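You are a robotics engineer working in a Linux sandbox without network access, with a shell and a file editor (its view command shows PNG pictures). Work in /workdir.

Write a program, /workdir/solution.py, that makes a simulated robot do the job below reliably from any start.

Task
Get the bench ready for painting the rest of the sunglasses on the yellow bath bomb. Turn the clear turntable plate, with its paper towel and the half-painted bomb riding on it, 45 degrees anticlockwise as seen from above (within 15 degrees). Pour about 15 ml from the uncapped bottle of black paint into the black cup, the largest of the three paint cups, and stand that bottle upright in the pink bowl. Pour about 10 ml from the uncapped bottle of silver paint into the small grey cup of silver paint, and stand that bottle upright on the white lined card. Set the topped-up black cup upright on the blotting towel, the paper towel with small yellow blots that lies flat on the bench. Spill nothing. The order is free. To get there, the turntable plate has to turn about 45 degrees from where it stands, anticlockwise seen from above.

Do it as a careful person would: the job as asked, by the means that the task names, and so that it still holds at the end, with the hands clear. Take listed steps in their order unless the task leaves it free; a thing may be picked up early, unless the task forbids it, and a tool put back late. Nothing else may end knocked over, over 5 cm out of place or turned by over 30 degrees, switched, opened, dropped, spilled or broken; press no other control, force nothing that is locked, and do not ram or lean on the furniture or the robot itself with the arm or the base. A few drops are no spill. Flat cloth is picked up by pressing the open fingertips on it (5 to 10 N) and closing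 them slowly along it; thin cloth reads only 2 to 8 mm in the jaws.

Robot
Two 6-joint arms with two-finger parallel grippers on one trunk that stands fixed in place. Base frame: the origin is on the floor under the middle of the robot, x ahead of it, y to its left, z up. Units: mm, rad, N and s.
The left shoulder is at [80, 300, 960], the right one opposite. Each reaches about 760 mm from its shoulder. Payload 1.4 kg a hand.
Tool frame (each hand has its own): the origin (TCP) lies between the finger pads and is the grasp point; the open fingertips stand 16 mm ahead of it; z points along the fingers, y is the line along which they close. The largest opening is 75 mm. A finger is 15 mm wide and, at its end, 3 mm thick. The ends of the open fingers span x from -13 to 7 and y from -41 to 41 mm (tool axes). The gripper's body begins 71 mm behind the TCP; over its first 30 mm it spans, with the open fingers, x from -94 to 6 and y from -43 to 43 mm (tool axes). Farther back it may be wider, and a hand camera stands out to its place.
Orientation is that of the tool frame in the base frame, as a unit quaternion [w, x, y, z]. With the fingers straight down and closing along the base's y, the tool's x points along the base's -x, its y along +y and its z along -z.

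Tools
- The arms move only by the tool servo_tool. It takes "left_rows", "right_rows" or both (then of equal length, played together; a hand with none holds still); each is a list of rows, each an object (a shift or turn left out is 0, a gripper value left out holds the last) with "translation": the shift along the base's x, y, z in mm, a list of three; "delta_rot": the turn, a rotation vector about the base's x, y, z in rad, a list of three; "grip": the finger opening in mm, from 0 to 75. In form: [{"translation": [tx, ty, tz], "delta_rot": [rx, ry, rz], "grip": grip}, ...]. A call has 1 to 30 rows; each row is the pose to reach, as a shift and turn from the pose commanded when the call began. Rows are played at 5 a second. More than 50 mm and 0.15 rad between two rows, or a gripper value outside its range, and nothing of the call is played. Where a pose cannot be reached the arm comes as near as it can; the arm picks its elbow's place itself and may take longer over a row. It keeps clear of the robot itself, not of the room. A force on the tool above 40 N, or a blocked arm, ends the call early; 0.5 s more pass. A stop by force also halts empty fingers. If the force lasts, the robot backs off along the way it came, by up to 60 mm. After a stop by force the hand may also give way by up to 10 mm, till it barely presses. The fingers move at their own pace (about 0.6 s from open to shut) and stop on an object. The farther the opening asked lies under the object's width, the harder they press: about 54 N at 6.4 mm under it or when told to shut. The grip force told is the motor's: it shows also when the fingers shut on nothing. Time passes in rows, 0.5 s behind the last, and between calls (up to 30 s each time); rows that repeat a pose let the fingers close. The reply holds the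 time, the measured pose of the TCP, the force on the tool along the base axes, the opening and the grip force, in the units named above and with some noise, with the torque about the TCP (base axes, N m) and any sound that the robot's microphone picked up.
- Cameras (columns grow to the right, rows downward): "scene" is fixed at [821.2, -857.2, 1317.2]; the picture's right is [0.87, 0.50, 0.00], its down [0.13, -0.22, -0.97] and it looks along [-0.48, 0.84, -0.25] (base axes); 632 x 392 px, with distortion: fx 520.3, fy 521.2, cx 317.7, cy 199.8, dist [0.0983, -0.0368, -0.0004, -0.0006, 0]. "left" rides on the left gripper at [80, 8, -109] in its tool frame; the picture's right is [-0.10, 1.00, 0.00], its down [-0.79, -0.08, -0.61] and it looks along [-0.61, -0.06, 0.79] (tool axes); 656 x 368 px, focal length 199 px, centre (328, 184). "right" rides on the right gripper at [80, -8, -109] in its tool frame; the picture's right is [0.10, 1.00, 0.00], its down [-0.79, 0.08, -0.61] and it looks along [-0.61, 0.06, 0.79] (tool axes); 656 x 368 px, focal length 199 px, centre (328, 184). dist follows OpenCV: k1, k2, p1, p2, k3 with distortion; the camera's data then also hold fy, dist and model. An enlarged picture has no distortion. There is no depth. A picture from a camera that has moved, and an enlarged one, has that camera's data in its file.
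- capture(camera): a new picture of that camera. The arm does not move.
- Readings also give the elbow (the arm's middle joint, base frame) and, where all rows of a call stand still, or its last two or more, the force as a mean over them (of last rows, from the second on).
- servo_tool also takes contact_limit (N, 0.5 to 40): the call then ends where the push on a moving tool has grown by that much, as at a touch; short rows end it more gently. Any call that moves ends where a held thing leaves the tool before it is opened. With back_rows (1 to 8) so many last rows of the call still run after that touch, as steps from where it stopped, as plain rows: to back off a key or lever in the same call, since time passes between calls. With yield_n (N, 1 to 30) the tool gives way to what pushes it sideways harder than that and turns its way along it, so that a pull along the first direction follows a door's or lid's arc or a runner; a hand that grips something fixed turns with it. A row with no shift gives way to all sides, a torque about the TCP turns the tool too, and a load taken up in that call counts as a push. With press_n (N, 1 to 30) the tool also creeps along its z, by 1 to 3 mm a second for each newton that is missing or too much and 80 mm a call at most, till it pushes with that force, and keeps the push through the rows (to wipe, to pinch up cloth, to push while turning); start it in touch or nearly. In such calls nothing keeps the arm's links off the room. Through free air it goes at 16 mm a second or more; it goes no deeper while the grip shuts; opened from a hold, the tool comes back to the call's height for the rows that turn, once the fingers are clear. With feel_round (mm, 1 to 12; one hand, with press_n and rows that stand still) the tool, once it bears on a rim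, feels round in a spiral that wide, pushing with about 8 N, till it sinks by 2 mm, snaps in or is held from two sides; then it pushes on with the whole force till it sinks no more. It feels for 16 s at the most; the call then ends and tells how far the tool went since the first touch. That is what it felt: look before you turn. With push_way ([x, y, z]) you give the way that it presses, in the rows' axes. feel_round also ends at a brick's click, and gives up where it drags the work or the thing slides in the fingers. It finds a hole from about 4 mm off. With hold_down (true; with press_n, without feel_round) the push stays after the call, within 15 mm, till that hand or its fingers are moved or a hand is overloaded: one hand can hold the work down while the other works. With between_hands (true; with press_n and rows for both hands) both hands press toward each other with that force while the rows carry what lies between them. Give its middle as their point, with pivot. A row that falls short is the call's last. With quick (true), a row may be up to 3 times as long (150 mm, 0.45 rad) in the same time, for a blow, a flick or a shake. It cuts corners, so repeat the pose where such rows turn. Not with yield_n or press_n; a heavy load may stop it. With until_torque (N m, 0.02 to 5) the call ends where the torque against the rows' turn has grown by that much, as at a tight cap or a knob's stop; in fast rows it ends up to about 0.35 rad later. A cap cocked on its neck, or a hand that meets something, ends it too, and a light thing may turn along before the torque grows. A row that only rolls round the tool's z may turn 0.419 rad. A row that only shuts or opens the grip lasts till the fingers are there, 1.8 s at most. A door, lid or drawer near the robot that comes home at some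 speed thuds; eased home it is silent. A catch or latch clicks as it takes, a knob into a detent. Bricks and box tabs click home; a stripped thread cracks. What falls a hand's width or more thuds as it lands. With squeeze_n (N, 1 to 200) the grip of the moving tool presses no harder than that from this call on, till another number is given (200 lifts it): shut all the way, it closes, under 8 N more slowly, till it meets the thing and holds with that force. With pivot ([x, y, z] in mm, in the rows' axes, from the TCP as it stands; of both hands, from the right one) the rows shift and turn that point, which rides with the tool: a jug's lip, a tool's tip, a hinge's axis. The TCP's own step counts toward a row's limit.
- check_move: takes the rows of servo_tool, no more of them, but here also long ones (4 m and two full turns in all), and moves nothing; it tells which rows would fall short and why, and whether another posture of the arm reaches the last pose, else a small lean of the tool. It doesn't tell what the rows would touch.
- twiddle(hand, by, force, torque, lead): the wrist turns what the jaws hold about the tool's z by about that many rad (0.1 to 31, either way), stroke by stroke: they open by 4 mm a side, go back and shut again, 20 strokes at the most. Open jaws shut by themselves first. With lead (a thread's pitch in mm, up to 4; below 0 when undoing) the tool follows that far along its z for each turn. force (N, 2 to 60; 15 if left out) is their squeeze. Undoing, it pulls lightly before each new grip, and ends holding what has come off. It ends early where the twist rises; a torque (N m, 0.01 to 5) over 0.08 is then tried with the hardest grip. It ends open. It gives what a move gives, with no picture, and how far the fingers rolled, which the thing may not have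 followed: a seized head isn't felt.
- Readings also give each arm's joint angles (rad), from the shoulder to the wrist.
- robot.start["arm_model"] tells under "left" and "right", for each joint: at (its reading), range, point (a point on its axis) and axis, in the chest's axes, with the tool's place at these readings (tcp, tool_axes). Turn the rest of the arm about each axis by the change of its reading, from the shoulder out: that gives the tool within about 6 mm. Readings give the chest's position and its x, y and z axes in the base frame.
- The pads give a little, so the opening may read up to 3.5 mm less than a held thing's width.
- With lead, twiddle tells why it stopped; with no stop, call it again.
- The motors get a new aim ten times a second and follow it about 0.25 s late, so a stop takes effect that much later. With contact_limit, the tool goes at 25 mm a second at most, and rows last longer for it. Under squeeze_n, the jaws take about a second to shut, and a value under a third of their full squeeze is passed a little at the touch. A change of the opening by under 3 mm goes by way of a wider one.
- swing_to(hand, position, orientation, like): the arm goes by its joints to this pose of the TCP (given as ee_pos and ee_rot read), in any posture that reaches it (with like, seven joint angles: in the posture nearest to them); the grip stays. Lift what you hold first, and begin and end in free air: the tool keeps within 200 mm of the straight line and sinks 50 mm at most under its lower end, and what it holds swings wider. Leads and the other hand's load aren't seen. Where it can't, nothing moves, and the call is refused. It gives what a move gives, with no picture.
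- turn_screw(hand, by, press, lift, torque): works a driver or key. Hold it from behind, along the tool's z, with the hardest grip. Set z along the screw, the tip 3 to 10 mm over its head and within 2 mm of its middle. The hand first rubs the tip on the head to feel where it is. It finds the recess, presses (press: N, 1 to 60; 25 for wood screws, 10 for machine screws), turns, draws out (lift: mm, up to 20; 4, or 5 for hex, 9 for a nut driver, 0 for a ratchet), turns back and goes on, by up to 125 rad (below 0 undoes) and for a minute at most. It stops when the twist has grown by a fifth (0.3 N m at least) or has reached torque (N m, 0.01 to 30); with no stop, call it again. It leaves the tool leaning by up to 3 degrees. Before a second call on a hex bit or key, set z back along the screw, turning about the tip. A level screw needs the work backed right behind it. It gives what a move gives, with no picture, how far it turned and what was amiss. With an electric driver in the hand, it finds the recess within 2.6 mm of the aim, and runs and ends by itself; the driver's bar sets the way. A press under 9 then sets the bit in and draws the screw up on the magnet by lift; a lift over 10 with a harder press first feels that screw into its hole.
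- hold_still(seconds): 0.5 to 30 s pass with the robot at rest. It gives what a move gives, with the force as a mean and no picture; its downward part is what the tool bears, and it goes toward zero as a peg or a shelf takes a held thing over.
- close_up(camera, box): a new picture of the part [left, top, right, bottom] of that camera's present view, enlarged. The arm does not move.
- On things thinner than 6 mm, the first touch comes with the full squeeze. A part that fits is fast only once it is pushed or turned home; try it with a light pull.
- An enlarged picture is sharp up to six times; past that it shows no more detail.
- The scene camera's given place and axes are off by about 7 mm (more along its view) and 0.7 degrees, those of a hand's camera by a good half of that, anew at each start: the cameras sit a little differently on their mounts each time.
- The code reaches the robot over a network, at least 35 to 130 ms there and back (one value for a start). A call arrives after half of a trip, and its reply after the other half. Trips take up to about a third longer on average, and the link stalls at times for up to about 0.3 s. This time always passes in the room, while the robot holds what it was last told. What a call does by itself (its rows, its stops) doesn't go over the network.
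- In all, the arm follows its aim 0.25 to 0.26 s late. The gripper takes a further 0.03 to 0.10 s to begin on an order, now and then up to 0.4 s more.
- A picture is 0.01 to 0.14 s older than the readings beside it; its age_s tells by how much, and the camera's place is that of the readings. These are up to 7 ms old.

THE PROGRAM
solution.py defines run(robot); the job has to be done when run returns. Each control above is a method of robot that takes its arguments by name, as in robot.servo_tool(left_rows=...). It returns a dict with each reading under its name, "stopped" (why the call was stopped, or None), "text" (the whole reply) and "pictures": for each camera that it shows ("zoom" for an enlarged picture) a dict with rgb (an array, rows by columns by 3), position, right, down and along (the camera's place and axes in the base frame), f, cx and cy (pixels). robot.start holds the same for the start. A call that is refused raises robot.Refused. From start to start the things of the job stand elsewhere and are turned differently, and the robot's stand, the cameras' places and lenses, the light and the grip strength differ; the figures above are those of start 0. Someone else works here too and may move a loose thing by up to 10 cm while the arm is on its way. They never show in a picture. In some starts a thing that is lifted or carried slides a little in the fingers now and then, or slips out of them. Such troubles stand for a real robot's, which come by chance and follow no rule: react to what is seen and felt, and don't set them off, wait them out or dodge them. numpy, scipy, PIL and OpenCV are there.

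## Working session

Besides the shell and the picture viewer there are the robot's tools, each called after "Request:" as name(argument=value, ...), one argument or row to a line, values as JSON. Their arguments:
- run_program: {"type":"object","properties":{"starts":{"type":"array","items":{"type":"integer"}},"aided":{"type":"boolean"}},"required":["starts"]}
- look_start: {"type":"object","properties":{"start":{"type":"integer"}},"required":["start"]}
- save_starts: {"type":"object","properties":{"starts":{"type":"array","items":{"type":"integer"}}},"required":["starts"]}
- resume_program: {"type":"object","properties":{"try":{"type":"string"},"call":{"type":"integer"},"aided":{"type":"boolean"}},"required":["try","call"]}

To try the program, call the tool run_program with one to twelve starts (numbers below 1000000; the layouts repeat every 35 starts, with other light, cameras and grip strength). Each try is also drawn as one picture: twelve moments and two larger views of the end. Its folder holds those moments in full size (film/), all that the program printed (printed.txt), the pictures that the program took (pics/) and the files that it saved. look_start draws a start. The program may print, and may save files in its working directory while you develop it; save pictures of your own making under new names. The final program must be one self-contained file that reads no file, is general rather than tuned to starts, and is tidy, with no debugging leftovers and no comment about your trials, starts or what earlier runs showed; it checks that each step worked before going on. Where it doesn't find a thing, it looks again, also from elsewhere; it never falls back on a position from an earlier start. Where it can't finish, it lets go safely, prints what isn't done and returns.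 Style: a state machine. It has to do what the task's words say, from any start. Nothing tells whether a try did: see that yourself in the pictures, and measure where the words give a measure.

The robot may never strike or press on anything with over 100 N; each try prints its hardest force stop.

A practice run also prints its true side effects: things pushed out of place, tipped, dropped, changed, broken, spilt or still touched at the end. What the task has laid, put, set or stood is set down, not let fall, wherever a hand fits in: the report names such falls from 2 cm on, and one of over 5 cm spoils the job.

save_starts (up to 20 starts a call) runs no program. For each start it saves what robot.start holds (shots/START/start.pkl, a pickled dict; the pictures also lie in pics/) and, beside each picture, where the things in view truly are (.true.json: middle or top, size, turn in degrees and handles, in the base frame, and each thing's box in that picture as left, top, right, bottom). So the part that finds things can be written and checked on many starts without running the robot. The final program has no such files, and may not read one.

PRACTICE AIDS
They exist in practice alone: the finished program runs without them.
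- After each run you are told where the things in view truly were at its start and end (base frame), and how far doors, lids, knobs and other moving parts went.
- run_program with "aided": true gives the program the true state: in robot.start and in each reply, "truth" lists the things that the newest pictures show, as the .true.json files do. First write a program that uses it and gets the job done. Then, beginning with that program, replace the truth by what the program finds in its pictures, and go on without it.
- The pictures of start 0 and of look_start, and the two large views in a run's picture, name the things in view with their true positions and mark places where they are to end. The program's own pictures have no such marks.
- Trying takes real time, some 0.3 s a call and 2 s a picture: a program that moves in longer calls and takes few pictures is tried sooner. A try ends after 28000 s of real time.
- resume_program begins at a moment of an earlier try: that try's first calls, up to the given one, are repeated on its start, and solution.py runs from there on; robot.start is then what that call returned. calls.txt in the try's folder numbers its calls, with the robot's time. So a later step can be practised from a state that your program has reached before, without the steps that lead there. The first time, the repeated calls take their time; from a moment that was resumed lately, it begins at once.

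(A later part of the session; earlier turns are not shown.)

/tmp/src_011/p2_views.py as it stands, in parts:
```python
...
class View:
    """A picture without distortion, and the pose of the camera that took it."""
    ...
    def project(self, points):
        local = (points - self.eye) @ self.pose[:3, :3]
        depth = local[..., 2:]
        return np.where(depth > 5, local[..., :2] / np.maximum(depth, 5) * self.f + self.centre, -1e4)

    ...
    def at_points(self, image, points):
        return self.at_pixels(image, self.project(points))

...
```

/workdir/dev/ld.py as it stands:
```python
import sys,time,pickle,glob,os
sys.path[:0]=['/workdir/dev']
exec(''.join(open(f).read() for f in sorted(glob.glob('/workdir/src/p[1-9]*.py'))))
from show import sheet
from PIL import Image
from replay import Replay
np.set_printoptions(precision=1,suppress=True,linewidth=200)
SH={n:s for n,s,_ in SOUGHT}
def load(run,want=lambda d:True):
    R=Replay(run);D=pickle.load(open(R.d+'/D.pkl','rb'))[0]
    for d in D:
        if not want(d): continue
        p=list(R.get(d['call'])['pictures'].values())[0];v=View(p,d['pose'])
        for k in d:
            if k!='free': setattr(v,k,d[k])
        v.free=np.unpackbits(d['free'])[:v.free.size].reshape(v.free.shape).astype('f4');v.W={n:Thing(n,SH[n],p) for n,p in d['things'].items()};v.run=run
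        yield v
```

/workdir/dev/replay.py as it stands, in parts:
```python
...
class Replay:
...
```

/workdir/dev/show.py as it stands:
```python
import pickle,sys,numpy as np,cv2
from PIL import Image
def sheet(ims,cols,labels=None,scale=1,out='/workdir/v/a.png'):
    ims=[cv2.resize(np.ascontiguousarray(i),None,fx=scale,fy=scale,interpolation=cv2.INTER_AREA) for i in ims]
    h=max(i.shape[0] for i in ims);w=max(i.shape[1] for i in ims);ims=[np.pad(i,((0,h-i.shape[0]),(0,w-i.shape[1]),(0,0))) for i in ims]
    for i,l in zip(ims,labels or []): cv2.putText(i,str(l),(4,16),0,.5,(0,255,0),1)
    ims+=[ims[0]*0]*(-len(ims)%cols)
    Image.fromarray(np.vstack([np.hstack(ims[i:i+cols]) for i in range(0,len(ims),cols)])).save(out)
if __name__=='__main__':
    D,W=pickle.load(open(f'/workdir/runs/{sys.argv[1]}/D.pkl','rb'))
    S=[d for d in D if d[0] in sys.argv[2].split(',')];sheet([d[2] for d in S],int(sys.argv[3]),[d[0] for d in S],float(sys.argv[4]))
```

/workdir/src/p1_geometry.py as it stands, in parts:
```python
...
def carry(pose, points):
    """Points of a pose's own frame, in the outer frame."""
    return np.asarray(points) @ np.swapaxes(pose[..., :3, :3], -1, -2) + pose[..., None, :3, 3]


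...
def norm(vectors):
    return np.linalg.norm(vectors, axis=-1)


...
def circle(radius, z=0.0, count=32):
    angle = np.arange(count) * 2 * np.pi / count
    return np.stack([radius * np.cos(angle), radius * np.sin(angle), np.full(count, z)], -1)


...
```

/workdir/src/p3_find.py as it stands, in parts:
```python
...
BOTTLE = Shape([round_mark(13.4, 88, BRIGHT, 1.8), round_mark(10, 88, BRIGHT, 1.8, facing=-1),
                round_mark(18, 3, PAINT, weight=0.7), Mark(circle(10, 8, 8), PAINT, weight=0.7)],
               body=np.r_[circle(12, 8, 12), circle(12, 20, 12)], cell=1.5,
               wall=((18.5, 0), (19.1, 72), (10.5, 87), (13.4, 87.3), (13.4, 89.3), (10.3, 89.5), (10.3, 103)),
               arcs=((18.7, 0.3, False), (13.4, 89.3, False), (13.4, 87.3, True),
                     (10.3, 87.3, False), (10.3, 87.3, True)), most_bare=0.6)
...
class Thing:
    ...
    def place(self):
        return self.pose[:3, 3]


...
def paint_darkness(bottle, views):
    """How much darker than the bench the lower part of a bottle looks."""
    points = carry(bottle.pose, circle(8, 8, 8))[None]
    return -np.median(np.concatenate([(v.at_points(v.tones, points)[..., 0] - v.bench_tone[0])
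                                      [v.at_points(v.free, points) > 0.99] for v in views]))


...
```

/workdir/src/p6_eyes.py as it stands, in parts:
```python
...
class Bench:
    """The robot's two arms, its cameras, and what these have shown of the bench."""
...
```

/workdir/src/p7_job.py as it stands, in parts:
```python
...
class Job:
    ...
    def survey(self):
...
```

Request:
run_program(
  starts=[13,14,15,16,17,18,19,20,21,22,23,24],
  aided=true,
)

```text
start 13: the program ran to its end; ended at 396 s after 270 calls; force stops 0; side effects: none; picture: runs/013_start13/film.png
truly, at the start (base frame, mm): turntable plate middle [772.0, 21.0, 916.0], turned to 0.0 degrees (shut 0.0, open 360.0); black paint bottle middle [519.0, 297.0, 951.0], turned -96.0 degrees; black paint cup middle [476.0, 111.0, 918.0], turned -63.0 degrees; pink weighing bowl middle [403.0, 296.0, 926.0], turned 47.0 degrees; silver paint bottle middle [512.0, -92.0, 951.0], turned 134.0 degrees; silver paint cup middle [549.0, -5.0, 914.0], turned 143.0 degrees; batch card middle [411.0, -151.0, 901.0], turned -17.0 degrees; blotting paper towel middle [719.0, 199.0, 900.0], its own corners [[605.0, 275.0, 900.0], [605.0, 125.0, 900.0], [833.0, 124.0, 900.0], [833.0, 274.0, 900.0]], 100% lying open; lid middle [500.0, 410.0, 907.0], turned -90.0 degrees; lid middle [500.0, -270.0, 907.0], turned -90.0 degrees; stirring stick middle [670.0, 315.0, 901.0], turned -12.0 degrees; mint green paintbrush middle [637.0, 105.0, 904.0], turned -12.0 degrees; blue mould plunger middle [640.0, -395.0, 932.0], turned -90.0 degrees; unpainted bath bomb middle [670.0, 535.0, 935.0], turned -145.0 degrees
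truly, at the end (base frame, mm): turntable plate middle [773.0, 21.0, 916.0], turned to 50.2 degrees (shut 0.0, open 360.0); black paint bottle middle [406.0, 296.0, 958.0], turned -95.0 degrees; black paint cup middle [675.0, 198.0, 919.0], turned -82.0 degrees; pink weighing bowl middle [403.0, 296.0, 926.0], turned 47.0 degrees; silver paint bottle middle [412.0, -150.0, 954.0], turned 72.0 degrees; silver paint cup middle [549.0, -5.0, 914.0], turned 143.0 degrees; batch card middle [412.0, -150.0, 901.0], turned -17.0 degrees; blotting paper towel middle [719.0, 199.0, 900.0], its own corners [[605.0, 275.0, 900.0], [605.0, 125.0, 900.0], [833.0, 124.0, 900.0], [833.0, 274.0, 900.0]], 100% lying open; lid middle [500.0, -270.0, 907.0], turned -90.0 degrees; lid middle [500.0, 410.0, 907.0], turned -90.0 degrees; blue mould plunger middle [640.0, -395.0, 932.0], turned -90.0 degrees
truly, parts that move: turntable plate turns from 0 (shut) to 360 (open) degrees: 0 at the start, 0 to 50.2 on the way, 50.2 at the end; kitchen scale tare button slides from 0 (shut) to 2 (open) mm: -0 at the start, -0 to -0 on the way, -0 at the end
CHOOSE: the silver bottle does not show where it was
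dose 8.7 84.9; dose 11.5 86.3; dose 14.0 87.3; The bench is ready for painting.
clock 395.1 pics 107
real s 1294 cpu 69

start 14: the program ran to its end; ended at 464 s after 301 calls; force stops 0; side effects: none; picture: runs/013_start14/film.png
truly, at the start (base frame, mm): turntable plate middle [772.0, -29.0, 916.0], turned to 0.0 degrees (shut 0.0, open 360.0); black paint bottle middle [546.0, 248.0, 951.0], turned -108.0 degrees; black paint cup middle [370.0, 105.0, 918.0], turned 18.0 degrees; pink weighing bowl middle [385.0, 308.0, 926.0], turned -33.0 degrees; silver paint bottle middle [421.0, -164.0, 951.0], turned -128.0 degrees; silver paint cup middle [538.0, -28.0, 914.0], turned 145.0 degrees; batch card middle [404.0, -62.0, 901.0], turned 95.0 degrees; blotting paper towel middle [719.0, 149.0, 900.0], its own corners [[605.0, 225.0, 900.0], [605.0, 75.0, 900.0], [833.0, 74.0, 900.0], [833.0, 224.0, 900.0]], 100% lying open; lid middle [500.0, 360.0, 907.0], turned -90.0 degrees; lid middle [500.0, -320.0, 907.0], turned -90.0 degrees; stirring stick middle [670.0, 265.0, 901.0], turned -12.0 degrees; unpainted bath bomb middle [670.0, 485.0, 935.0], turned -145.0 degrees; blue mould plunger middle [640.0, -445.0, 932.0], turned -90.0 degrees; mint green paintbrush middle [637.0, 55.0, 904.0], turned -12.0 degrees
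truly, at the end (base frame, mm): turntable plate middle [772.0, -29.0, 916.0], turned to 46.4 degrees (shut 0.0, open 360.0); black paint bottle middle [388.0, 305.0, 958.0], turned -98.0 degrees; black paint cup middle [666.0, 150.0, 919.0], turned 11.0 degrees; pink weighing bowl middle [385.0, 308.0, 926.0], turned -33.0 degrees; silver paint bottle middle [404.0, -63.0, 954.0], turned -107.0 degrees; silver paint cup middle [538.0, -28.0, 914.0], turned 145.0 degrees; batch card middle [404.0, -62.0, 901.0], turned 95.0 degrees; blotting paper towel middle [719.0, 149.0, 900.0], its own corners [[605.0, 225.0, 900.0], [605.0, 75.0, 900.0], [833.0, 74.0, 901.0], [833.0, 224.0, 900.0]], 100% lying open; lid middle [500.0, -320.0, 907.0], turned -90.0 degrees; lid middle [500.0, 360.0, 907.0], turned -90.0 degrees
truly, parts that move: turntable plate turns from 0 (shut) to 360 (open) degrees: 0 at the start, 0 to 46.4 on the way, 46.4 at the end; kitchen scale tare button slides from 0 (shut) to 2 (open) mm: -0 at the start, -0 to -0 on the way, -0 at the end
dose 6.6 85.0; dose 9.1 86.1; dose 10.9 86.1; dose 11.8 87.2; dose 14.2 87.8; The bench is ready for painting.
clock 463.2 pics 116
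real s 1710 cpu 73

start 15: the program ran to its end; ended at 447 s after 287 calls; force stops 0; side effects: none; picture: runs/013_start15/film.png
truly, at the start (base frame, mm): turntable plate middle [772.0, -29.0, 916.0], turned to 0.0 degrees (shut 0.0, open 360.0); black paint bottle middle [515.0, 253.0, 951.0], turned -65.0 degrees; black paint cup middle [412.0, 17.0, 918.0], turned -17.0 degrees; pink weighing bowl middle [362.0, 219.0, 926.0], turned -54.0 degrees; silver paint bottle middle [478.0, -62.0, 951.0], turned 109.0 degrees; silver paint cup middle [509.0, 68.0, 914.0], turned -12.0 degrees; batch card middle [416.0, -210.0, 901.0], turned 137.0 degrees; blotting paper towel middle [719.0, 149.0, 900.0], its own corners [[605.0, 225.0, 900.0], [605.0, 75.0, 900.0], [833.0, 74.0, 900.0], [833.0, 224.0, 900.0]], 100% lying open; lid middle [500.0, 360.0, 907.0], turned -90.0 degrees; lid middle [500.0, -320.0, 907.0], turned -90.0 degrees; stirring stick middle [670.0, 265.0, 901.0], turned -12.0 degrees; blue mould plunger middle [640.0, -445.0, 932.0], turned -90.0 degrees; unpainted bath bomb middle [670.0, 485.0, 935.0], turned -145.0 degrees; mint green paintbrush middle [637.0, 55.0, 904.0], turned -12.0 degrees
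truly, at the end (base frame, mm): turntable plate middle [773.0, -29.0, 916.0], turned to 48.0 degrees (shut 0.0, open 360.0); black paint bottle middle [415.0, -208.0, 954.0], turned -86.0 degrees; black paint cup middle [685.0, 148.0, 919.0], turned 21.0 degrees; pink weighing bowl middle [362.0, 219.0, 926.0], turned -54.0 degrees; silver paint bottle middle [365.0, 216.0, 958.0], turned 69.0 degrees; silver paint cup middle [509.0, 68.0, 914.0], turned -12.0 degrees; batch card middle [416.0, -210.0, 901.0], turned 137.0 degrees; blotting paper towel middle [719.0, 149.0, 900.0], its own corners [[605.0, 225.0, 900.0], [605.0, 75.0, 900.0], [833.0, 74.0, 900.0], [833.0, 224.0, 900.0]], 100% lying open; lid middle [500.0, 360.0, 907.0], turned -90.0 degrees; lid middle [500.0, -320.0, 907.0], turned -90.0 degrees
truly, parts that move: turntable plate turns from 0 (shut) to 360 (open) degrees: 0 at the start, 0 to 48 on the way, 48 at the end
dose 3.4 85.0; dose 8.7 86.3; dose 10.2 86.1; dose 13.7 87.5; PLACE: the black cup has slid in the fingers
The bench is ready for painting.
clock 445.9 pics 115
real s 1594 cpu 72

start 16: the program ran to its end; ended at 580 s after 360 calls; force stops 0; side effects: none; picture: runs/013_start16/film.png
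truly, at the start (base frame, mm): turntable plate middle [772.0, -29.0, 916.0], turned to 0.0 degrees (shut 0.0, open 360.0); black paint bottle middle [528.0, 205.0, 951.0], turned 86.0 degrees; black paint cup middle [445.0, 89.0, 918.0], turned 165.0 degrees; pink weighing bowl middle [407.0, 230.0, 926.0], turned 129.0 degrees; silver paint bottle middle [512.0, -125.0, 951.0], turned -122.0 degrees; silver paint cup middle [543.0, -34.0, 914.0], turned -162.0 degrees; batch card middle [423.0, -32.0, 901.0], turned -76.0 degrees; blotting paper towel middle [719.0, 149.0, 900.0], its own corners [[605.0, 225.0, 900.0], [605.0, 75.0, 900.0], [833.0, 74.0, 900.0], [833.0, 224.0, 900.0]], 100% lying open; lid middle [500.0, 360.0, 907.0], turned -90.0 degrees; lid middle [500.0, -320.0, 907.0], turned -90.0 degrees; stirring stick middle [670.0, 265.0, 901.0], turned -12.0 degrees; blue mould plunger middle [640.0, -445.0, 932.0], turned -90.0 degrees; unpainted bath bomb middle [670.0, 485.0, 935.0], turned -145.0 degrees; mint green paintbrush middle [637.0, 55.0, 904.0], turned -12.0 degrees
truly, at the end (base frame, mm): turntable plate middle [772.0, -29.0, 916.0], turned to 43.7 degrees (shut 0.0, open 360.0); black paint bottle middle [410.0, 231.0, 958.0], turned 166.0 degrees; black paint cup middle [665.0, 148.0, 919.0], turned 164.0 degrees; pink weighing bowl middle [407.0, 230.0, 926.0], turned 129.0 degrees; silver paint bottle middle [423.0, -30.0, 954.0], turned -60.0 degrees; silver paint cup middle [543.0, -34.0, 914.0], turned -162.0 degrees; batch card middle [424.0, -31.0, 901.0], turned -76.0 degrees; blotting paper towel middle [719.0, 149.0, 900.0], its own corners [[605.0, 225.0, 900.0], [605.0, 75.0, 900.0], [833.0, 74.0, 901.0], [833.0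, 224.0, 900.0]], 100% lying open; lid middle [500.0, -320.0, 907.0], turned -90.0 degrees; lid middle [500.0, 360.0, 907.0], turned -90.0 degrees
truly, parts that move: turntable plate turns from 0 (shut) to 360 (open) degrees: 0 at the start, 0 to 43.7 on the way, 43.7 at the end; kitchen scale tare button slides from 0 (shut) to 2 (open) mm: -0 at the start, -0 to -0 on the way, -0 at the end
dose 6.4 84.9; dose 9.9 85.5; dose 11.2 86.4; dose 12.3 87.4; dose 13.2 87.8; dose 13.4 87.8; dose 13.6 88.3; PLACE: the other lid does not show where it was
PLACE: the other lid does not show where it was
The bench is ready for painting.
clock 578.8 pics 142
real s 2075 cpu 85

start 17: the program ran to its end; ended at 718 s after 449 calls; force stops 0; side effects: none; picture: runs/013_start17/film.png
truly, at the start (base frame, mm): turntable plate middle [772.0, 171.0, 916.0], turned to 0.0 degrees (shut 0.0, open 360.0); black paint bottle middle [485.0, 390.0, 951.0], turned -23.0 degrees; black paint cup middle [391.0, 253.0, 918.0], turned 32.0 degrees; pink weighing bowl middle [356.0, 427.0, 926.0], turned 116.0 degrees; silver paint bottle middle [518.0, -63.0, 951.0], turned 51.0 degrees; silver paint cup middle [494.0, 101.0, 914.0], turned 60.0 degrees; batch card middle [367.0, 142.0, 901.0], turned -15.0 degrees; blotting paper towel middle [719.0, 349.0, 900.0], its own corners [[605.0, 425.0, 900.0], [605.0, 275.0, 900.0], [833.0, 274.0, 900.0], [833.0, 424.0, 900.0]], 100% lying open; lid middle [500.0, 560.0, 907.0], turned -90.0 degrees; mint green paintbrush middle [637.0, 255.0, 904.0], turned -12.0 degrees; lid middle [500.0, -120.0, 907.0], turned -90.0 degrees
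truly, at the end (base frame, mm): turntable plate middle [772.0, 171.0, 916.0], turned to 43.1 degrees (shut 0.0, open 360.0); black paint bottle middle [360.0, 428.0, 958.0], turned -53.0 degrees; black paint cup middle [691.0, 348.0, 919.0], turned 73.0 degrees; pink weighing bowl middle [358.0, 428.0, 926.0], turned 116.0 degrees; silver paint bottle middle [372.0, 140.0, 954.0], turned 116.0 degrees; silver paint cup middle [494.0, 101.0, 914.0], turned 60.0 degrees; batch card middle [370.0, 141.0, 901.0], turned -15.0 degrees; blotting paper towel middle [719.0, 349.0, 900.0], its own corners [[605.0, 425.0, 900.0], [605.0, 275.0, 900.0], [833.0, 274.0, 901.0], [833.0, 424.0, 900.0]], 100% lying open; lid middle [500.0, -120.0, 907.0], turned -90.0 degrees; lid middle [500.0, 560.0, 907.0], turned -90.0 degrees; blue mould plunger middle [640.0, -245.0, 932.0], turned -90.0 degrees; mint green paintbrush middle [637.0, 255.0, 904.0], turned -12.0 degrees
truly, parts that move: turntable plate turns from 0 (shut) to 360 (open) degrees: 0 at the start, 0 to 43.1 on the way, 43.1 at the end; kitchen scale tare button slides from 0 (shut) to 2 (open) mm: -0 at the start, -0 to -0 on the way, -0 at the end
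dose 7.8 84.9; dose 7.8 85.4; POUR: the silver bottle has slid in the fingers
dose 7.8 85.4; POUR: the silver bottle has slid in the fingers
POUR: there is no room to pour into the silver cup
dose 7.8 85.4; dose 10.3 85.7; PICK: the black bottle has slid in the fingers
dose 7.3 86.6; dose 7.5 86.5; dose 8.5 86.5; dose 10.7 87.9; dose 12.6 89.0; dose 12.6 88.1; dose 13.7 89.5; The bench is ready for painting.
clock 716.7 pics 179
real s 2568 cpu 103

start 18: the program ran to its end; ended at 486 s after 319 calls; force stops 0; side effects: none; picture: runs/013_start18/film.png
truly, at the start (base frame, mm): turntable plate middle [772.0, 21.0, 916.0], turned to 0.0 degrees (shut 0.0, open 360.0); black paint bottle middle [485.0, 353.0, 951.0], turned 44.0 degrees; black paint cup middle [490.0, 105.0, 918.0], turned 174.0 degrees; pink weighing bowl middle [359.0, 221.0, 926.0], turned 50.0 degrees; silver paint bottle middle [545.0, -36.0, 951.0], turned 48.0 degrees; silver paint cup middle [460.0, -30.0, 914.0], turned -169.0 degrees; batch card middle [398.0, -134.0, 901.0], turned -70.0 degrees; blotting paper towel middle [719.0, 199.0, 900.0], its own corners [[605.0, 275.0, 900.0], [605.0, 125.0, 900.0], [833.0, 124.0, 900.0], [833.0, 274.0, 900.0]], 100% lying open; lid middle [500.0, 410.0, 907.0], turned -90.0 degrees; lid middle [500.0, -270.0, 907.0], turned -90.0 degrees; stirring stick middle [670.0, 315.0, 901.0], turned -12.0 degrees; mint green paintbrush middle [637.0, 105.0, 904.0], turned -12.0 degrees; blue mould plunger middle [640.0, -395.0, 932.0], turned -90.0 degrees; unpainted bath bomb middle [670.0, 535.0, 935.0], turned -145.0 degrees
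truly, at the end (base frame, mm): turntable plate middle [773.0, 21.0, 916.0], turned to 49.3 degrees (shut 0.0, open 360.0); black paint bottle middle [362.0, 221.0, 958.0], turned 5.0 degrees; black paint cup middle [690.0, 200.0, 919.0], turned 154.0 degrees; pink weighing bowl middle [359.0, 221.0, 926.0], turned 50.0 degrees; silver paint bottle middle [399.0, -139.0, 954.0], turned -1.0 degrees; silver paint cup middle [460.0, -30.0, 914.0], turned -169.0 degrees; batch card middle [399.0, -135.0, 901.0], turned -70.0 degrees; blotting paper towel middle [719.0, 199.0, 900.0], its own corners [[605.0, 275.0, 900.0], [605.0, 125.0, 900.0], [833.0, 124.0, 901.0], [833.0, 274.0, 900.0]], 100% lying open; lid middle [500.0, -270.0, 907.0], turned -90.0 degrees; lid middle [500.0, 410.0, 907.0], turned -90.0 degrees; blue mould plunger middle [640.0, -395.0, 932.0], turned -90.0 degrees
truly, parts that move: turntable plate turns from 0 (shut) to 360 (open) degrees: 0 at the start, 0 to 49.3 on the way, 49.3 at the end; kitchen scale tare button slides from 0 (shut) to 2 (open) mm: -0 at the start, -0 to -0 on the way, -0 at the end
dose 5.9 84.7; dose 7.0 85.6; dose 10.1 85.7; dose 12.5 86.1; dose 12.9 86.9; dose 13.8 87.3; The bench is ready for painting.
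clock 484.9 pics 123
real s 1765 cpu 76

start 19: the program ran to its end; ended at 937 s after 557 calls; force stops 0; side effects: none; picture: runs/013_start19/film.png
truly, at the start (base frame, mm): turntable plate middle [772.0, 21.0, 916.0], turned to 0.0 degrees (shut 0.0, open 360.0); black paint bottle middle [527.0, 363.0, 951.0], turned -97.0 degrees; black paint cup middle [458.0, 112.0, 918.0], turned -178.0 degrees; pink weighing bowl middle [371.0, 294.0, 926.0], turned -130.0 degrees; silver paint bottle middle [546.0, -54.0, 951.0], turned 52.0 degrees; silver paint cup middle [427.0, 24.0, 914.0], turned -172.0 degrees; batch card middle [378.0, -228.0, 901.0], turned 118.0 degrees; blotting paper towel middle [719.0, 199.0, 900.0], its own corners [[605.0, 275.0, 900.0], [605.0, 125.0, 900.0], [833.0, 124.0, 900.0], [833.0, 274.0, 900.0]], 100% lying open; lid middle [500.0, -270.0, 907.0], turned -90.0 degrees; stirring stick middle [670.0, 315.0, 901.0], turned -12.0 degrees; mint green paintbrush middle [637.0, 105.0, 904.0], turned -12.0 degrees; blue mould plunger middle [640.0, -395.0, 932.0], turned -90.0 degrees; unpainted bath bomb middle [670.0, 535.0, 935.0], turned -145.0 degrees
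truly, at the end (base frame, mm): turntable plate middle [772.0, 21.0, 916.0], turned to 47.1 degrees (shut 0.0, open 360.0); black paint bottle middle [374.0, 292.0, 958.0], turned -114.0 degrees; black paint cup middle [678.0, 198.0, 919.0], turned -180.0 degrees; pink weighing bowl middle [372.0, 294.0, 926.0], turned -130.0 degrees; silver paint bottle middle [381.0, -229.0, 954.0], turned 67.0 degrees; silver paint cup middle [427.0, 24.0, 914.0], turned -172.0 degrees; batch card middle [382.0, -227.0, 901.0], turned 118.0 degrees; blotting paper towel middle [719.0, 199.0, 900.0], its own corners [[605.0, 275.0, 900.0], [605.0, 125.0, 900.0], [833.0, 124.0, 900.0], [833.0, 274.0, 900.0]], 100% lying open; lid middle [500.0, -270.0, 907.0], turned -90.0 degrees; lid middle [500.0, 410.0, 907.0], turned -90.0 degrees; blue mould plunger middle [640.0, -395.0, 932.0], turned -90.0 degrees
truly, parts that move: turntable plate turns from 0 (shut) to 360 (open) degrees: 0 at the start, 0 to 47.1 on the way, 47.1 at the end; kitchen scale tare button slides from 0 (shut) to 2 (open) mm: -0 at the start, -0 to -0 on the way, -0 at the end
dose 7.8 84.9; POUR: the other lid does not show where it was
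dose 7.8 84.9; dose 7.8 85.5; dose 11.8 86.1; dose 2.5 86.1; POUR: the black bottle has slid in the fingers
dose 2.5 86.1; dose 2.5 84.7; dose 2.5 84.5; POUR: there is no room to pour into the black cup
dose 4.3 84.4; dose 7.1 85.2; dose 8.8 86.4; POUR: the black bottle has slid in the fingers
dose 8.8 86.4; dose 8.8 87.1; POUR: there is no room to pour into the black cup
dose 9.6 87.0; dose 12.2 87.2; dose 13.8 88.2; The bench is ready for painting.
clock 935.3 pics 227
real s 3005 cpu 122

start 20: the program ran to its end; ended at 471 s after 305 calls; force stops 0; side effects: none; picture: runs/013_start20/film.png
truly, at the start (base frame, mm): turntable plate middle [772.0, -29.0, 916.0], turned to 0.0 degrees (shut 0.0, open 360.0); black paint bottle middle [539.0, 256.0, 951.0], turned 137.0 degrees; black paint cup middle [490.0, 6.0, 918.0], turned -114.0 degrees; pink weighing bowl middle [409.0, 159.0, 926.0], turned -163.0 degrees; silver paint bottle middle [547.0, -254.0, 951.0], turned 67.0 degrees; silver paint cup middle [513.0, -79.0, 914.0], turned -3.0 degrees; batch card middle [347.0, -45.0, 901.0], turned 54.0 degrees; blotting paper towel middle [719.0, 149.0, 900.0], its own corners [[605.0, 225.0, 900.0], [605.0, 75.0, 900.0], [833.0, 74.0, 900.0], [833.0, 224.0, 900.0]], 100% lying open; lid middle [500.0, 360.0, 907.0], turned -90.0 degrees; lid middle [500.0, -320.0, 907.0], turned -90.0 degrees; stirring stick middle [670.0, 265.0, 901.0], turned -12.0 degrees; blue mould plunger middle [640.0, -445.0, 932.0], turned -90.0 degrees; unpainted bath bomb middle [670.0, 485.0, 935.0], turned -145.0 degrees; mint green paintbrush middle [637.0, 55.0, 904.0], turned -12.0 degrees
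truly, at the end (base frame, mm): turntable plate middle [772.0, -29.0, 916.0], turned to 46.1 degrees (shut 0.0, open 360.0); black paint bottle middle [411.0, 158.0, 958.0], turned -173.0 degrees; black paint cup middle [662.0, 149.0, 919.0], turned 25.0 degrees; pink weighing bowl middle [409.0, 159.0, 926.0], turned -163.0 degrees; silver paint bottle middle [350.0, -43.0, 954.0], turned 146.0 degrees; silver paint cup middle [513.0, -79.0, 914.0], turned -3.0 degrees; batch card middle [349.0, -44.0, 901.0], turned 54.0 degrees; blotting paper towel middle [719.0, 149.0, 900.0], its own corners [[605.0, 224.0, 900.0], [605.0, 75.0, 900.0], [833.0, 74.0, 901.0], [833.0, 224.0, 900.0]], 100% lying open; lid middle [500.0, 360.0, 907.0], turned -90.0 degrees; lid middle [500.0, -320.0, 907.0], turned -90.0 degrees
truly, parts that move: turntable plate turns from 0 (shut) to 360 (open) degrees: 0 at the start, 0 to 46.1 on the way, 46.1 at the end
dose 7.4 84.8; dose 11.5 85.6; dose 10.3 86.4; dose 12.1 87.7; dose 15.5 88.6; The bench is ready for painting.
clock 470.1 pics 120
real s 1849 cpu 73

start 21: the program ran to its end; ended at 664 s after 428 calls; force stops 0; side effects: none; picture: runs/013_start21/film.png
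truly, at the start (base frame, mm): turntable plate middle [772.0, 21.0, 916.0], turned to 0.0 degrees (shut 0.0, open 360.0); black paint bottle middle [518.0, 331.0, 951.0], turned -159.0 degrees; black paint cup middle [403.0, 118.0, 918.0], turned 172.0 degrees; pink weighing bowl middle [402.0, 238.0, 926.0], turned 107.0 degrees; silver paint bottle middle [516.0, 17.0, 951.0], turned 169.0 degrees; silver paint cup middle [371.0, 20.0, 914.0], turned 81.0 degrees; batch card middle [422.0, -171.0, 901.0], turned -13.0 degrees; blotting paper towel middle [719.0, 199.0, 900.0], its own corners [[605.0, 275.0, 900.0], [605.0, 125.0, 900.0], [833.0, 124.0, 900.0], [833.0, 274.0, 900.0]], 100% lying open; lid middle [500.0, -270.0, 907.0], turned -90.0 degrees; stirring stick middle [670.0, 315.0, 901.0], turned -12.0 degrees; mint green paintbrush middle [637.0, 105.0, 904.0], turned -12.0 degrees; blue mould plunger middle [640.0, -395.0, 932.0], turned -90.0 degrees; unpainted bath bomb middle [670.0, 535.0, 935.0], turned -145.0 degrees
truly, at the end (base frame, mm): turntable plate middle [772.0, 21.0, 916.0], turned to 44.0 degrees (shut 0.0, open 360.0); black paint bottle middle [402.0, 239.0, 958.0], turned -128.0 degrees; black paint cup middle [676.0, 200.0, 919.0], turned 146.0 degrees; pink weighing bowl middle [401.0, 237.0, 926.0], turned 105.0 degrees; silver paint bottle middle [422.0, -168.0, 954.0], turned 126.0 degrees; silver paint cup middle [371.0, 20.0, 914.0], turned 81.0 degrees; batch card middle [424.0, -170.0, 901.0], turned -13.0 degrees; blotting paper towel middle [719.0, 199.0, 900.0], its own corners [[605.0, 275.0, 900.0], [605.0, 125.0, 900.0], [833.0, 124.0, 901.0], [833.0, 274.0, 900.0]], 100% lying open; lid middle [500.0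, -270.0, 907.0], turned -90.0 degrees; lid middle [500.0, 410.0, 907.0], turned -90.0 degrees
truly, parts that move: turntable plate turns from 0 (shut) to 360 (open) degrees: 0 at the start, 0 to 44 on the way, 44 at the end; kitchen scale tare button slides from 0 (shut) to 2 (open) mm: -0 at the start, -0 to -0 on the way, -0 at the end
dose 6.4 85.2; dose 9.6 85.5; dose 9.8 86.2; POUR: the black bottle has slid in the fingers
PUT_BACK: the black bottle has slid in the fingers
dose 10.0 86.2; dose 12.8 87.2; dose 12.6 87.7; dose 12.8 88.5; dose 12.6 87.8; dose 13.5 88.0; dose 17.6 88.8; The bench is ready for painting.
clock 662.9 pics 172
real s 2308 cpu 98

start 22: the program ran to its end; ended at 521 s after 334 calls; force stops 0; side effects: none; picture: runs/013_start22/film.png
truly, at the start (base frame, mm): turntable plate middle [772.0, -29.0, 916.0], turned to 0.0 degrees (shut 0.0, open 360.0); black paint bottle middle [468.0, 180.0, 951.0], turned -45.0 degrees; black paint cup middle [404.0, 80.0, 918.0], turned 95.0 degrees; pink weighing bowl middle [350.0, 259.0, 926.0], turned -172.0 degrees; silver paint bottle middle [526.0, -100.0, 951.0], turned 120.0 degrees; silver paint cup middle [383.0, -43.0, 914.0], turned -81.0 degrees; batch card middle [380.0, -154.0, 901.0], turned -20.0 degrees; blotting paper towel middle [719.0, 149.0, 900.0], its own corners [[605.0, 225.0, 900.0], [605.0, 75.0, 900.0], [833.0, 74.0, 900.0], [833.0, 224.0, 900.0]], 100% lying open; lid middle [500.0, 360.0, 907.0], turned -90.0 degrees; lid middle [500.0, -320.0, 907.0], turned -90.0 degrees; stirring stick middle [670.0, 265.0, 901.0], turned -12.0 degrees; blue mould plunger middle [640.0, -445.0, 932.0], turned -90.0 degrees; unpainted bath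 bomb middle [670.0, 485.0, 935.0], turned -145.0 degrees; mint green paintbrush middle [637.0, 55.0, 904.0], turned -12.0 degrees
truly, at the end (base frame, mm): turntable plate middle [773.0, -29.0, 916.0], turned to 48.7 degrees (shut 0.0, open 360.0); black paint bottle middle [353.0, 256.0, 958.0], turned -24.0 degrees; black paint cup middle [664.0, 149.0, 919.0], turned 85.0 degrees; pink weighing bowl middle [350.0, 259.0, 926.0], turned -172.0 degrees; silver paint bottle middle [381.0, -154.0, 954.0], turned 140.0 degrees; silver paint cup middle [383.0, -43.0, 914.0], turned -81.0 degrees; batch card middle [381.0, -154.0, 901.0], turned -20.0 degrees; blotting paper towel middle [719.0, 149.0, 900.0], its own corners [[605.0, 225.0, 900.0], [605.0, 75.0, 900.0], [833.0, 74.0, 900.0], [833.0, 224.0, 900.0]], 100% lying open; lid middle [500.0, -320.0, 907.0], turned -90.0 degrees; lid middle [500.0, 360.0, 907.0], turned -90.0 degrees; blue mould plunger middle [640.0, -445.0, 932.0], turned -90.0 degrees
truly, parts that move: turntable plate turns from 0 (shut) to 360 (open) degrees: 0 at the start, 0 to 48.7 on the way, 48.7 at the end; kitchen scale tare button slides from 0 (shut) to 2 (open) mm: -0 at the start, -0 to -0 on the way, -0 at the end
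dose 5.0 84.9; dose 6.7 86.0; dose 9.8 86.5; dose 10.6 86.1; dose 12.6 87.2; dose 13.2 88.0; dose 15.9 88.4; The bench is ready for painting.
clock 519.7 pics 130
real s 1823 cpu 79

start 23: the program ran to its end; ended at 622 s after 394 calls; force stops 0; side effects: none; picture: runs/013_start23/film.png
truly, at the start (base frame, mm): turntable plate middle [772.0, -29.0, 916.0], turned to 0.0 degrees (shut 0.0, open 360.0); black paint bottle middle [519.0, 299.0, 951.0], turned -142.0 degrees; black paint cup middle [407.0, 46.0, 918.0], turned -60.0 degrees; pink weighing bowl middle [395.0, 212.0, 926.0], turned -102.0 degrees; silver paint bottle middle [543.0, -159.0, 951.0], turned -115.0 degrees; silver paint cup middle [524.0, -57.0, 914.0], turned 105.0 degrees; batch card middle [395.0, -148.0, 901.0], turned -87.0 degrees; blotting paper towel middle [719.0, 149.0, 900.0], its own corners [[605.0, 225.0, 900.0], [605.0, 75.0, 900.0], [833.0, 74.0, 900.0], [833.0, 224.0, 900.0]], 100% lying open; lid middle [500.0, 360.0, 907.0], turned -90.0 degrees; lid middle [500.0, -320.0, 907.0], turned -90.0 degrees; stirring stick middle [670.0, 265.0, 901.0], turned -12.0 degrees; blue mould plunger middle [640.0, -445.0, 932.0], turned -90.0 degrees; unpainted bath bomb middle [670.0, 485.0, 935.0], turned -145.0 degrees; mint green paintbrush middle [637.0, 55.0, 904.0], turned -12.0 degrees
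truly, at the end (base frame, mm): turntable plate middle [773.0, -29.0, 916.0], turned to 45.9 degrees (shut 0.0, open 360.0); black paint bottle middle [398.0, 212.0, 958.0], turned -103.0 degrees; black paint cup middle [668.0, 148.0, 919.0], turned -60.0 degrees; pink weighing bowl middle [395.0, 212.0, 926.0], turned -102.0 degrees; silver paint bottle middle [398.0, -148.0, 954.0], turned -56.0 degrees; silver paint cup middle [524.0, -57.0, 914.0], turned 105.0 degrees; batch card middle [398.0, -147.0, 901.0], turned -87.0 degrees; blotting paper towel middle [719.0, 149.0, 900.0], its own corners [[605.0, 225.0, 900.0], [605.0, 75.0, 900.0], [833.0, 74.0, 901.0], [833.0, 224.0, 900.0]], 100% lying open; lid middle [500.0, -320.0, 907.0], turned -90.0 degrees; lid middle [500.0, 360.0, 907.0], turned -90.0 degrees
truly, parts that move: turntable plate turns from 0 (shut) to 360 (open) degrees: 0 at the start, 0 to 45.9 on the way, 45.9 at the end; kitchen scale tare button slides from 0 (shut) to 2 (open) mm: -0 at the start, -0 to -0 on the way, -0 at the end
dose 7.2 84.9; dose 7.2 85.4; dose 7.7 85.6; dose 9.4 86.3; dose 7.5 86.3; dose 10.7 86.4; dose 11.6 87.6; dose 12.7 88.2; dose 13.4 88.7; dose 14.9 89.4; The bench is ready for painting.
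clock 620.8 pics 151
real s 2234 cpu 88

start 24: the program ran to its end; ended at 612 s after 407 calls; force stops 0; side effects: none; picture: runs/013_start24/film.png
truly, at the start (base frame, mm): turntable plate middle [772.0, -29.0, 916.0], turned to 0.0 degrees (shut 0.0, open 360.0); black paint bottle middle [484.0, 233.0, 951.0], turned -148.0 degrees; black paint cup middle [493.0, 65.0, 918.0], turned -114.0 degrees; pink weighing bowl middle [373.0, 203.0, 926.0], turned 164.0 degrees; silver paint bottle middle [519.0, -217.0, 951.0], turned 179.0 degrees; silver paint cup middle [515.0, -64.0, 914.0], turned 148.0 degrees; batch card middle [420.0, -60.0, 901.0], turned 90.0 degrees; blotting paper towel middle [719.0, 149.0, 900.0], its own corners [[605.0, 225.0, 900.0], [605.0, 75.0, 900.0], [833.0, 74.0, 900.0], [833.0, 224.0, 900.0]], 100% lying open; lid middle [500.0, 360.0, 907.0], turned -90.0 degrees; lid middle [500.0, -320.0, 907.0], turned -90.0 degrees; stirring stick middle [670.0, 265.0, 901.0], turned -12.0 degrees; blue mould plunger middle [640.0, -445.0, 932.0], turned -90.0 degrees; unpainted bath bomb middle [670.0, 485.0, 935.0], turned -145.0 degrees; mint green paintbrush middle [637.0, 55.0, 904.0], turned -12.0 degrees
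truly, at the end (base frame, mm): turntable plate middle [772.0, -29.0, 916.0], turned to 40.9 degrees (shut 0.0, open 360.0); black paint bottle middle [375.0, 204.0, 958.0], turned -109.0 degrees; black paint cup middle [681.0, 148.0, 919.0], turned -114.0 degrees; pink weighing bowl middle [373.0, 203.0, 926.0], turned 164.0 degrees; silver paint bottle middle [422.0, -61.0, 954.0], turned -163.0 degrees; silver paint cup middle [515.0, -64.0, 914.0], turned 148.0 degrees; batch card middle [423.0, -59.0, 901.0], turned 90.0 degrees; blotting paper towel middle [719.0, 149.0, 900.0], its own corners [[605.0, 225.0, 900.0], [605.0, 75.0, 900.0], [833.0, 74.0, 900.0], [833.0, 224.0, 900.0]], 100% lying open; lid middle [500.0, 360.0, 907.0], turned -90.0 degrees; lid middle [500.0, -320.0, 907.0], turned -90.0 degrees
truly, parts that move: turntable plate turns from 0 (shut) to 360 (open) degrees: 0 at the start, 0 to 40.9 on the way, 40.9 at the end; kitchen scale tare button slides from 0 (shut) to 2 (open) mm: -0 at the start, -0 to -0 on the way, -0 at the end
CHOOSE: the blotting towel does not show where it was
CHOOSE: the card does not show where it was
CHOOSE: the card does not show where it was
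CHOOSE: the blotting towel does not show where it was
CHOOSE: the blotting towel does not show where it was
dose 8.2 84.8; dose 8.3 85.4; dose 9.5 85.9; PLACE: the blotting towel does not show where it was
CHOOSE: the turntable does not show where it was
dose 11.5 86.1; dose 12.1 86.9; dose 13.2 87.6; dose 14.8 88.2; The bench is ready for painting.
clock 610.6 pics 174
real s 2115 cpu 103
```

```bash
cd /workdir; cat dev/replay.py; cat > dev/sv.py <<'E'
# cache the survey views of runs:  sv.py run...
exec(open('/workdir/dev/ld.py').read())
def survey_views(run):
    f=f'/tmp/sv_{run}.pkl'
    if not os.path.exists(f):
        R=Replay(run);B=Bench(R);V=B.survey(0.0)
        for v in V: v.tones=None;v.free=(v.free*255).astype('u1')
        pickle.dump([v.__dict__ for v in V],open(f,'wb'))
    V=[]
    for d in pickle.load(open(f,'rb')):
        v=View(dict(rgb=d['rgb'],f=d['f'],cx=d['centre'][0]+.5,cy=d['centre'][1]+.5),d['pose']);t=v.tones;v.__dict__.update(d);v.tones=t;v.free=(d['free']/255).astype('f4');V.append(v)
    return V
if __name__=='__main__' and sys.argv[0].endswith('sv.py'):
    for run in sys.argv[1:]: survey_views(run)
E
export OMP_NUM_THREADS=1; time (cd runs; ls -d 011* 013* 010*) | xargs -P2 -n2 python3 dev/sv.py; ls /tmp/sv_* | wc -l; df -h /tmp /workdir | cat
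```

```text
import pickle,glob,numpy as np,os
from PIL import Image
class End(BaseException): pass
class Replay:
    class Refused(Exception): pass
    def __init__(s,d):
        s.d=glob.glob('/workdir/runs/'+d)[0];s.log=pickle.load(open(s.d+'/log.pkl','rb'));s.i=0
        F=sorted((f for f in glob.glob(s.d+'/pics/*.png') if '/000_' not in f),key=lambda f:int(os.path.basename(f).split('_')[0]));I=[i for i,l in enumerate(s.log) if i and l[2]['pictures']]
        assert len(F)==len(I),(len(F),len(I));s.files=dict(zip(I,F));s.start=s.get(0)
        s.truth={}
        for n,k,r in s.log[::-1]:
            for t in r.get('truth') or []: s.truth[t['name']]=t
    def get(s,i):
        r=dict(s.log[i][2]);r['pictures']={c:{**p,'rgb':np.array(Image.open(s.files[i] if i else f'{s.d}/pics/000_{c}.png').convert('RGB'))} for c,p in r['pictures'].items()}
        return r
    def __getattr__(s,name):
        def call(**kw):
            s.i+=1
            if s.i>=len(s.log) or s.log[s.i][0]!=name or s.log[s.i][1].get('camera')!=kw.get('camera'): raise End(s.i,name)
            return s.get(s.i)
        return call
28
Filesystem      Size  Used Avail Use% Mounted on
/dev/vda        252G  5.5G   76G   7% /
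/dev/vda        252G  5.5G   76G   7% /
real	2m26.843s
user	4m42.834s
sys	0m6.285s
```

```bash
cd /workdir && cat > dev/bd.py <<'E'
exec(open('/workdir/dev/sv.py').read())
ims=[];lab=[]
for f in sorted(glob.glob('/tmp/sv_*')):
    run=f[8:-4];V=survey_views(run);T=pickle.load(open(f'runs/{run}/D.pkl','rb'))[0][0]['things']
    B=sorted([Thing(n,BOTTLE,T[n]) for n in ('black bottle','silver bottle')],key=lambda t:-t.place[1])
    print(run,['%.2f'%paint_darkness(b,V) for b in B],end=' | ')
    if run in ('013_start15','013_start24'):
        for b in B:
            W=[v for v in V if v.at_points(v.free,carry(b.pose,[[0,0,10],[0,0,60]])[None]).min()>.99][:12]
            for v in W+[None]*(12-len(W)):
                if v is None: ims.append(np.zeros((130,130,3),'u1'));continue
                c=v.project(carry(b.pose,[[0,0,40]]))[0];s=130/(v.f*120/norm(v.eye-b.place))
                ims.append(cv2.warpAffine(v.rgb,np.array([[s,0,65-s*c[0]],[0,s,65-s*c[1]]]),(130,130),flags=cv2.INTER_CUBIC))
sheet(ims,12)
E
OMP_NUM_THREADS=1 python3 dev/bd.py
```

```text
010_start0 ['0.78', '0.30'] | 010_start1 ['0.58', '0.30'] | 010_start10 ['0.81', '0.43'] | 010_start21 ['0.79', '0.43'] | 010_start4 ['0.78', '0.43'] | 010_start8 ['0.91', '0.35'] | 011_start11 ['0.67', '0.41'] | 011_start12 ['0.64', '0.24'] | 011_start2 ['0.71', '0.39'] | 011_start26 ['0.76', '0.35'] | 011_start28 ['0.41', '0.29'] | 011_start3 ['0.62', '0.28'] | 011_start5 ['0.60', '0.38'] | 011_start6 ['0.80', '0.33'] | 011_start7 ['0.68', '0.33'] | 011_start9 ['0.80', '0.40'] | 013_start13 ['0.56', '0.39'] | 013_start14 ['0.69', '0.34'] | 013_start15 ['0.36', '0.45'] | 013_start16 ['0.77', '0.31'] | 013_start17 ['0.58', '0.42'] | 013_start18 ['0.78', '0.47'] | 013_start19 ['0.55', '0.41'] | 013_start20 ['0.81', '0.44']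 | 013_start21 ['0.79', '0.43'] | 013_start22 ['0.52', '0.46'] | 013_start23 ['0.70', '0.28'] | 013_start24 ['0.73', '0.30'] | 
```

View /workdir/v/a.png

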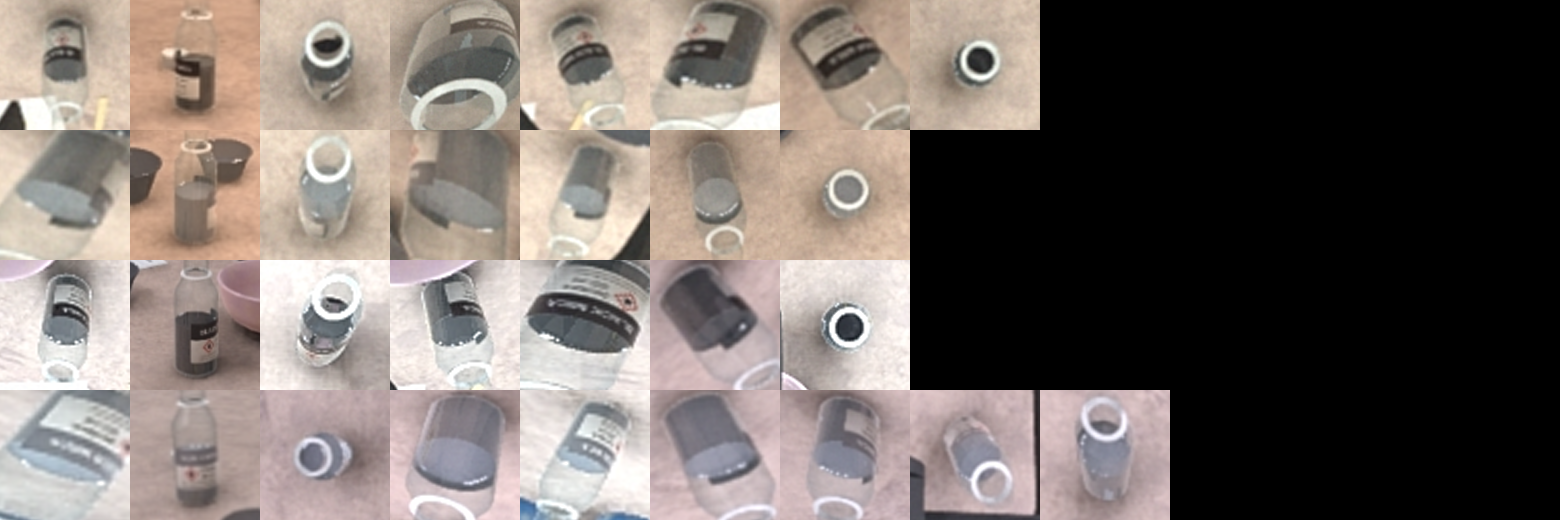

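```bash
cd /workdir && cat > dev/bd.py <<'E'
exec(open('/workdir/dev/sv.py').read())
def dark(b,V,zs,pc):
    P=carry(b.pose,np.concatenate([circle(8,z,8) for z in zs]))[None]
    return -np.percentile(np.concatenate([(v.at_points(v.tones,P)[...,0]-v.bench_tone[0])[v.at_points(v.free,P)>.99] for v in V]),pc)
R=[]
for f in sorted(glob.glob('/tmp/sv_*')):
    run=f[8:-4];V=survey_views(run);T=pickle.load(open(f'runs/{run}/D.pkl','rb'))[0][0]['things']
    B=sorted([Thing(n,BOTTLE,T[n]) for n in ('black bottle','silver bottle')],key=lambda t:-t.place[1])
    R.append([[dark(b,V,zs,pc) for b in B] for zs,pc in (([42],50),([36],50),([30,40],30),([0,10,20,30,40],25))])
R=np.array(R);np.set_printoptions(precision=2);print('black min',R[:,:,0].min(0),'silver max',R[:,:,1].max(0),'diff min',(R[:,:,0]-R[:,:,1]).min(0),'mean',(R[:,:,0]-R[:,:,1]).mean(0),'sd',(R[:,:,0]-R[:,:,1]).std(0))
E
OMP_NUM_THREADS=1 python3 dev/bd.py; grep -B3 -h "does not show" runs/013_start{13,16,19,24}/trace.txt | grep "{" | cut -c1-190; cat dev/fa.py; sed -n 110,135p src/p2*.py
```

```text
black min [0.65 0.72 0.81 0.79] silver max [0.3  0.38 0.46 0.51] diff min [0.39 0.41 0.44 0.33] mean [0.49 0.48 0.51 0.46] sd [0.05 0.04 0.06 0.05]
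34 35.6 view None True [ 0.2 -0.1  0.   0.   0.  -0. ] {'silver bottle': 0.62}
35 35.6 view left True [-2.2 -0.  -1.1 -0.  -0.1  0. ] {'black bottle': 0.21, 'silver bottle': 0.1}
315 513.3 view right True [-0.1 -0.1 -0.1  0.  -0.1  0. ] {'other lid': 0.71}
325 529.8 view right True [-0.1 -0.  -0.1 -0.  -0.   0. ] {'other lid': 0.71}
104 181.0 view right True [ 1.  -2.  -0.4 -0.1 -0.1 -0.5] {'other lid': 0.53} held [457.4 -16.6 990.2] 40.03 TRUE [461.0, -16.0, 991.0] 40 w 35.80
34 35.8 view None True [-0.1 -0.1  0.1  0.  -0.   0. ] {'black bottle': 0.14, 'silver bottle': 0.41}
35 35.8 view left True [-2.1 -0.1 -0.9  0.1 -0.2 -0. ] {'turntable': 0.33, 'blotting towel': 0.64, 'card': 0.85, 'silver bottle': 0.21, 'other lid': 0.24}
46 71.3 view None True [-0.2 -0.1 -0.  -0.  -0.   0. ] {'black bottle': 0.14, 'silver bottle': 0.45}
47 71.3 view left True [-1.9 -0.9 -1.8 -0.2 -0.3 -0.3] {'turntable': 0.2, 'card': 0.73, 'silver bottle': 0.24}
54 80.8 view None True [ 0.1 -0.   0.1  0.  -0.  -0. ] {'black bottle': 0.14, 'silver bottle': 0.45}
55 80.8 view left True [-0.   0.1  0.2 -0.  -0.1  0. ] {'turntable': 0.16, 'blotting towel': 0.1, 'card': 0.79, 'silver bottle': 0.21}
62 90.5 view None True [-0.2 -0.   0.   0.  -0.   0. ] {'black bottle': 0.14, 'silver bottle': 0.45}
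63 90.5 view left True [-0.2  0.  -0.2 -0.   0.   0. ] {'turntable': 0.24, 'blotting towel': 0.72, 'card': 0.85, 'silver bottle': 0.28}
96 150.2 view None True [-0.1 -0.   0.   0.  -0.   0. ] {'black bottle': 0.14, 'silver bottle': 0.41}
97 150.2 view left True [-0.2 -0.2 -0.  -0.1 -0.2  0.1] {'turntable': 0.38, 'blotting towel': 0.72, 'card': 0.82, 'silver bottle': 0.24, 'other lid': 0.24}
188 296.5 view None True [-0.1 -0.   0.1  0.  -0.  -0. ] {'black bottle': 0.14}
189 296.5 view left True [-0.3  0.  -0.1 -0.  -0.   0. ] {'turntable': 0.46, 'blotting towel': 0.71, 'card': 0.85, 'other lid': 0.18}
219 334.4 view None True [-0.  -0.1 -0.1 -0.   0.   0. ] {'black bottle': 0.14, 'silver bottle': 0.34}
220 334.4 view left True [ 0.   0.1  0.2 -0.   0.   0. ] {'turntable': 0.52, 'blotting towel': 0.71, 'card': 0.7, 'lid': 0.18, 'other lid': 0.35}
exec(open('/workdir/dev/ld.py').read())
ims=[];lab=[]
for a in sys.argv[1:]:
    run,c,n=a.split(':')
    for v in load(run,lambda d:d['call']==int(c)):
        if n=='-': ims.append(cv2.resize(v.rgb[:,144:512],(240,240)));lab.append(a[9:]);continue
        t=v.W[n.replace('_',' ')];px=v.project(carry(t.pose,t.shape.body));sk=v.project(carry(t.pose,t.shape.skin()));c0=np.clip(px.mean(0),30,v.size-30);s=max(240/max(np.ptp(sk,axis=0).max()*2.,50),.7)
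        M=np.array([[s,0,120-c0[0]*s],[0,s,120-c0[1]*s]]);im=cv2.warpAffine(v.rgb,M,(240,240))
        for p in px*s+M[:,2]: cv2.circle(im,tuple(p.round().astype(int).tolist()),1,(255,0,0),-1)
        ims.append(im);lab.append(a[9:])
sheet(ims,6,lab,1.0)
        off = smooth - self.bench_tone
        bench = seen & (np.abs(off[..., 0] + 0.05) < 0.5) & (np.abs(off[..., 1:]).max(-1) < 0.075)
        bench = cv2.erode(bench.astype(np.float32), np.ones((7, 7)))
        grey = tones[..., 0] * bench
        fine, coarse = (blur(grey, s) / (blur(bench, s) + 1e-6) for s in (0.9, 3.5))
        mottle = (fine - coarse) * bench
        return mottle / (np.sqrt(blur(mottle ** 2, 8) / (blur(bench, 8) + 1e-6)) + 1e-3), bench

    def bare(self):
        """Which pixels have the colour of the bare bench."""
        off = blur(self.tones, 0.7) - self.bench_tone
        bare = (off[..., 0] > -0.6) & (off[..., 0] < 0.45) & (np.abs(off[..., 1:]).max(-1) < 0.07)
        return bare.astype(np.float32)

    def rays_to(self, spots):
        """Directions, in the camera's own axes, to spots (x, y) of the bench."""
        return (np.c_[spots, np.full(len(spots), BENCH)] - self.eye) @ self.pose[:3, :3]

    def landing(self, rays):
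        """Where rays meet the bench, and how these spots move with a nudge of the camera."""
        ways = rays @ self.pose[:3, :3].T
        ways = ways * (BENCH - self.eye[2]) / ways[:, 2:]
        slide = np.concatenate([np.tile(np.eye(2), (len(ways), 1, 1)), -ways[:, :2, None] / ways[:, 2:, None]], -1)
        return (self.eye + ways)[:, :2], np.concatenate([slide, np.cross(ways[:, None], slide)], -1)
```

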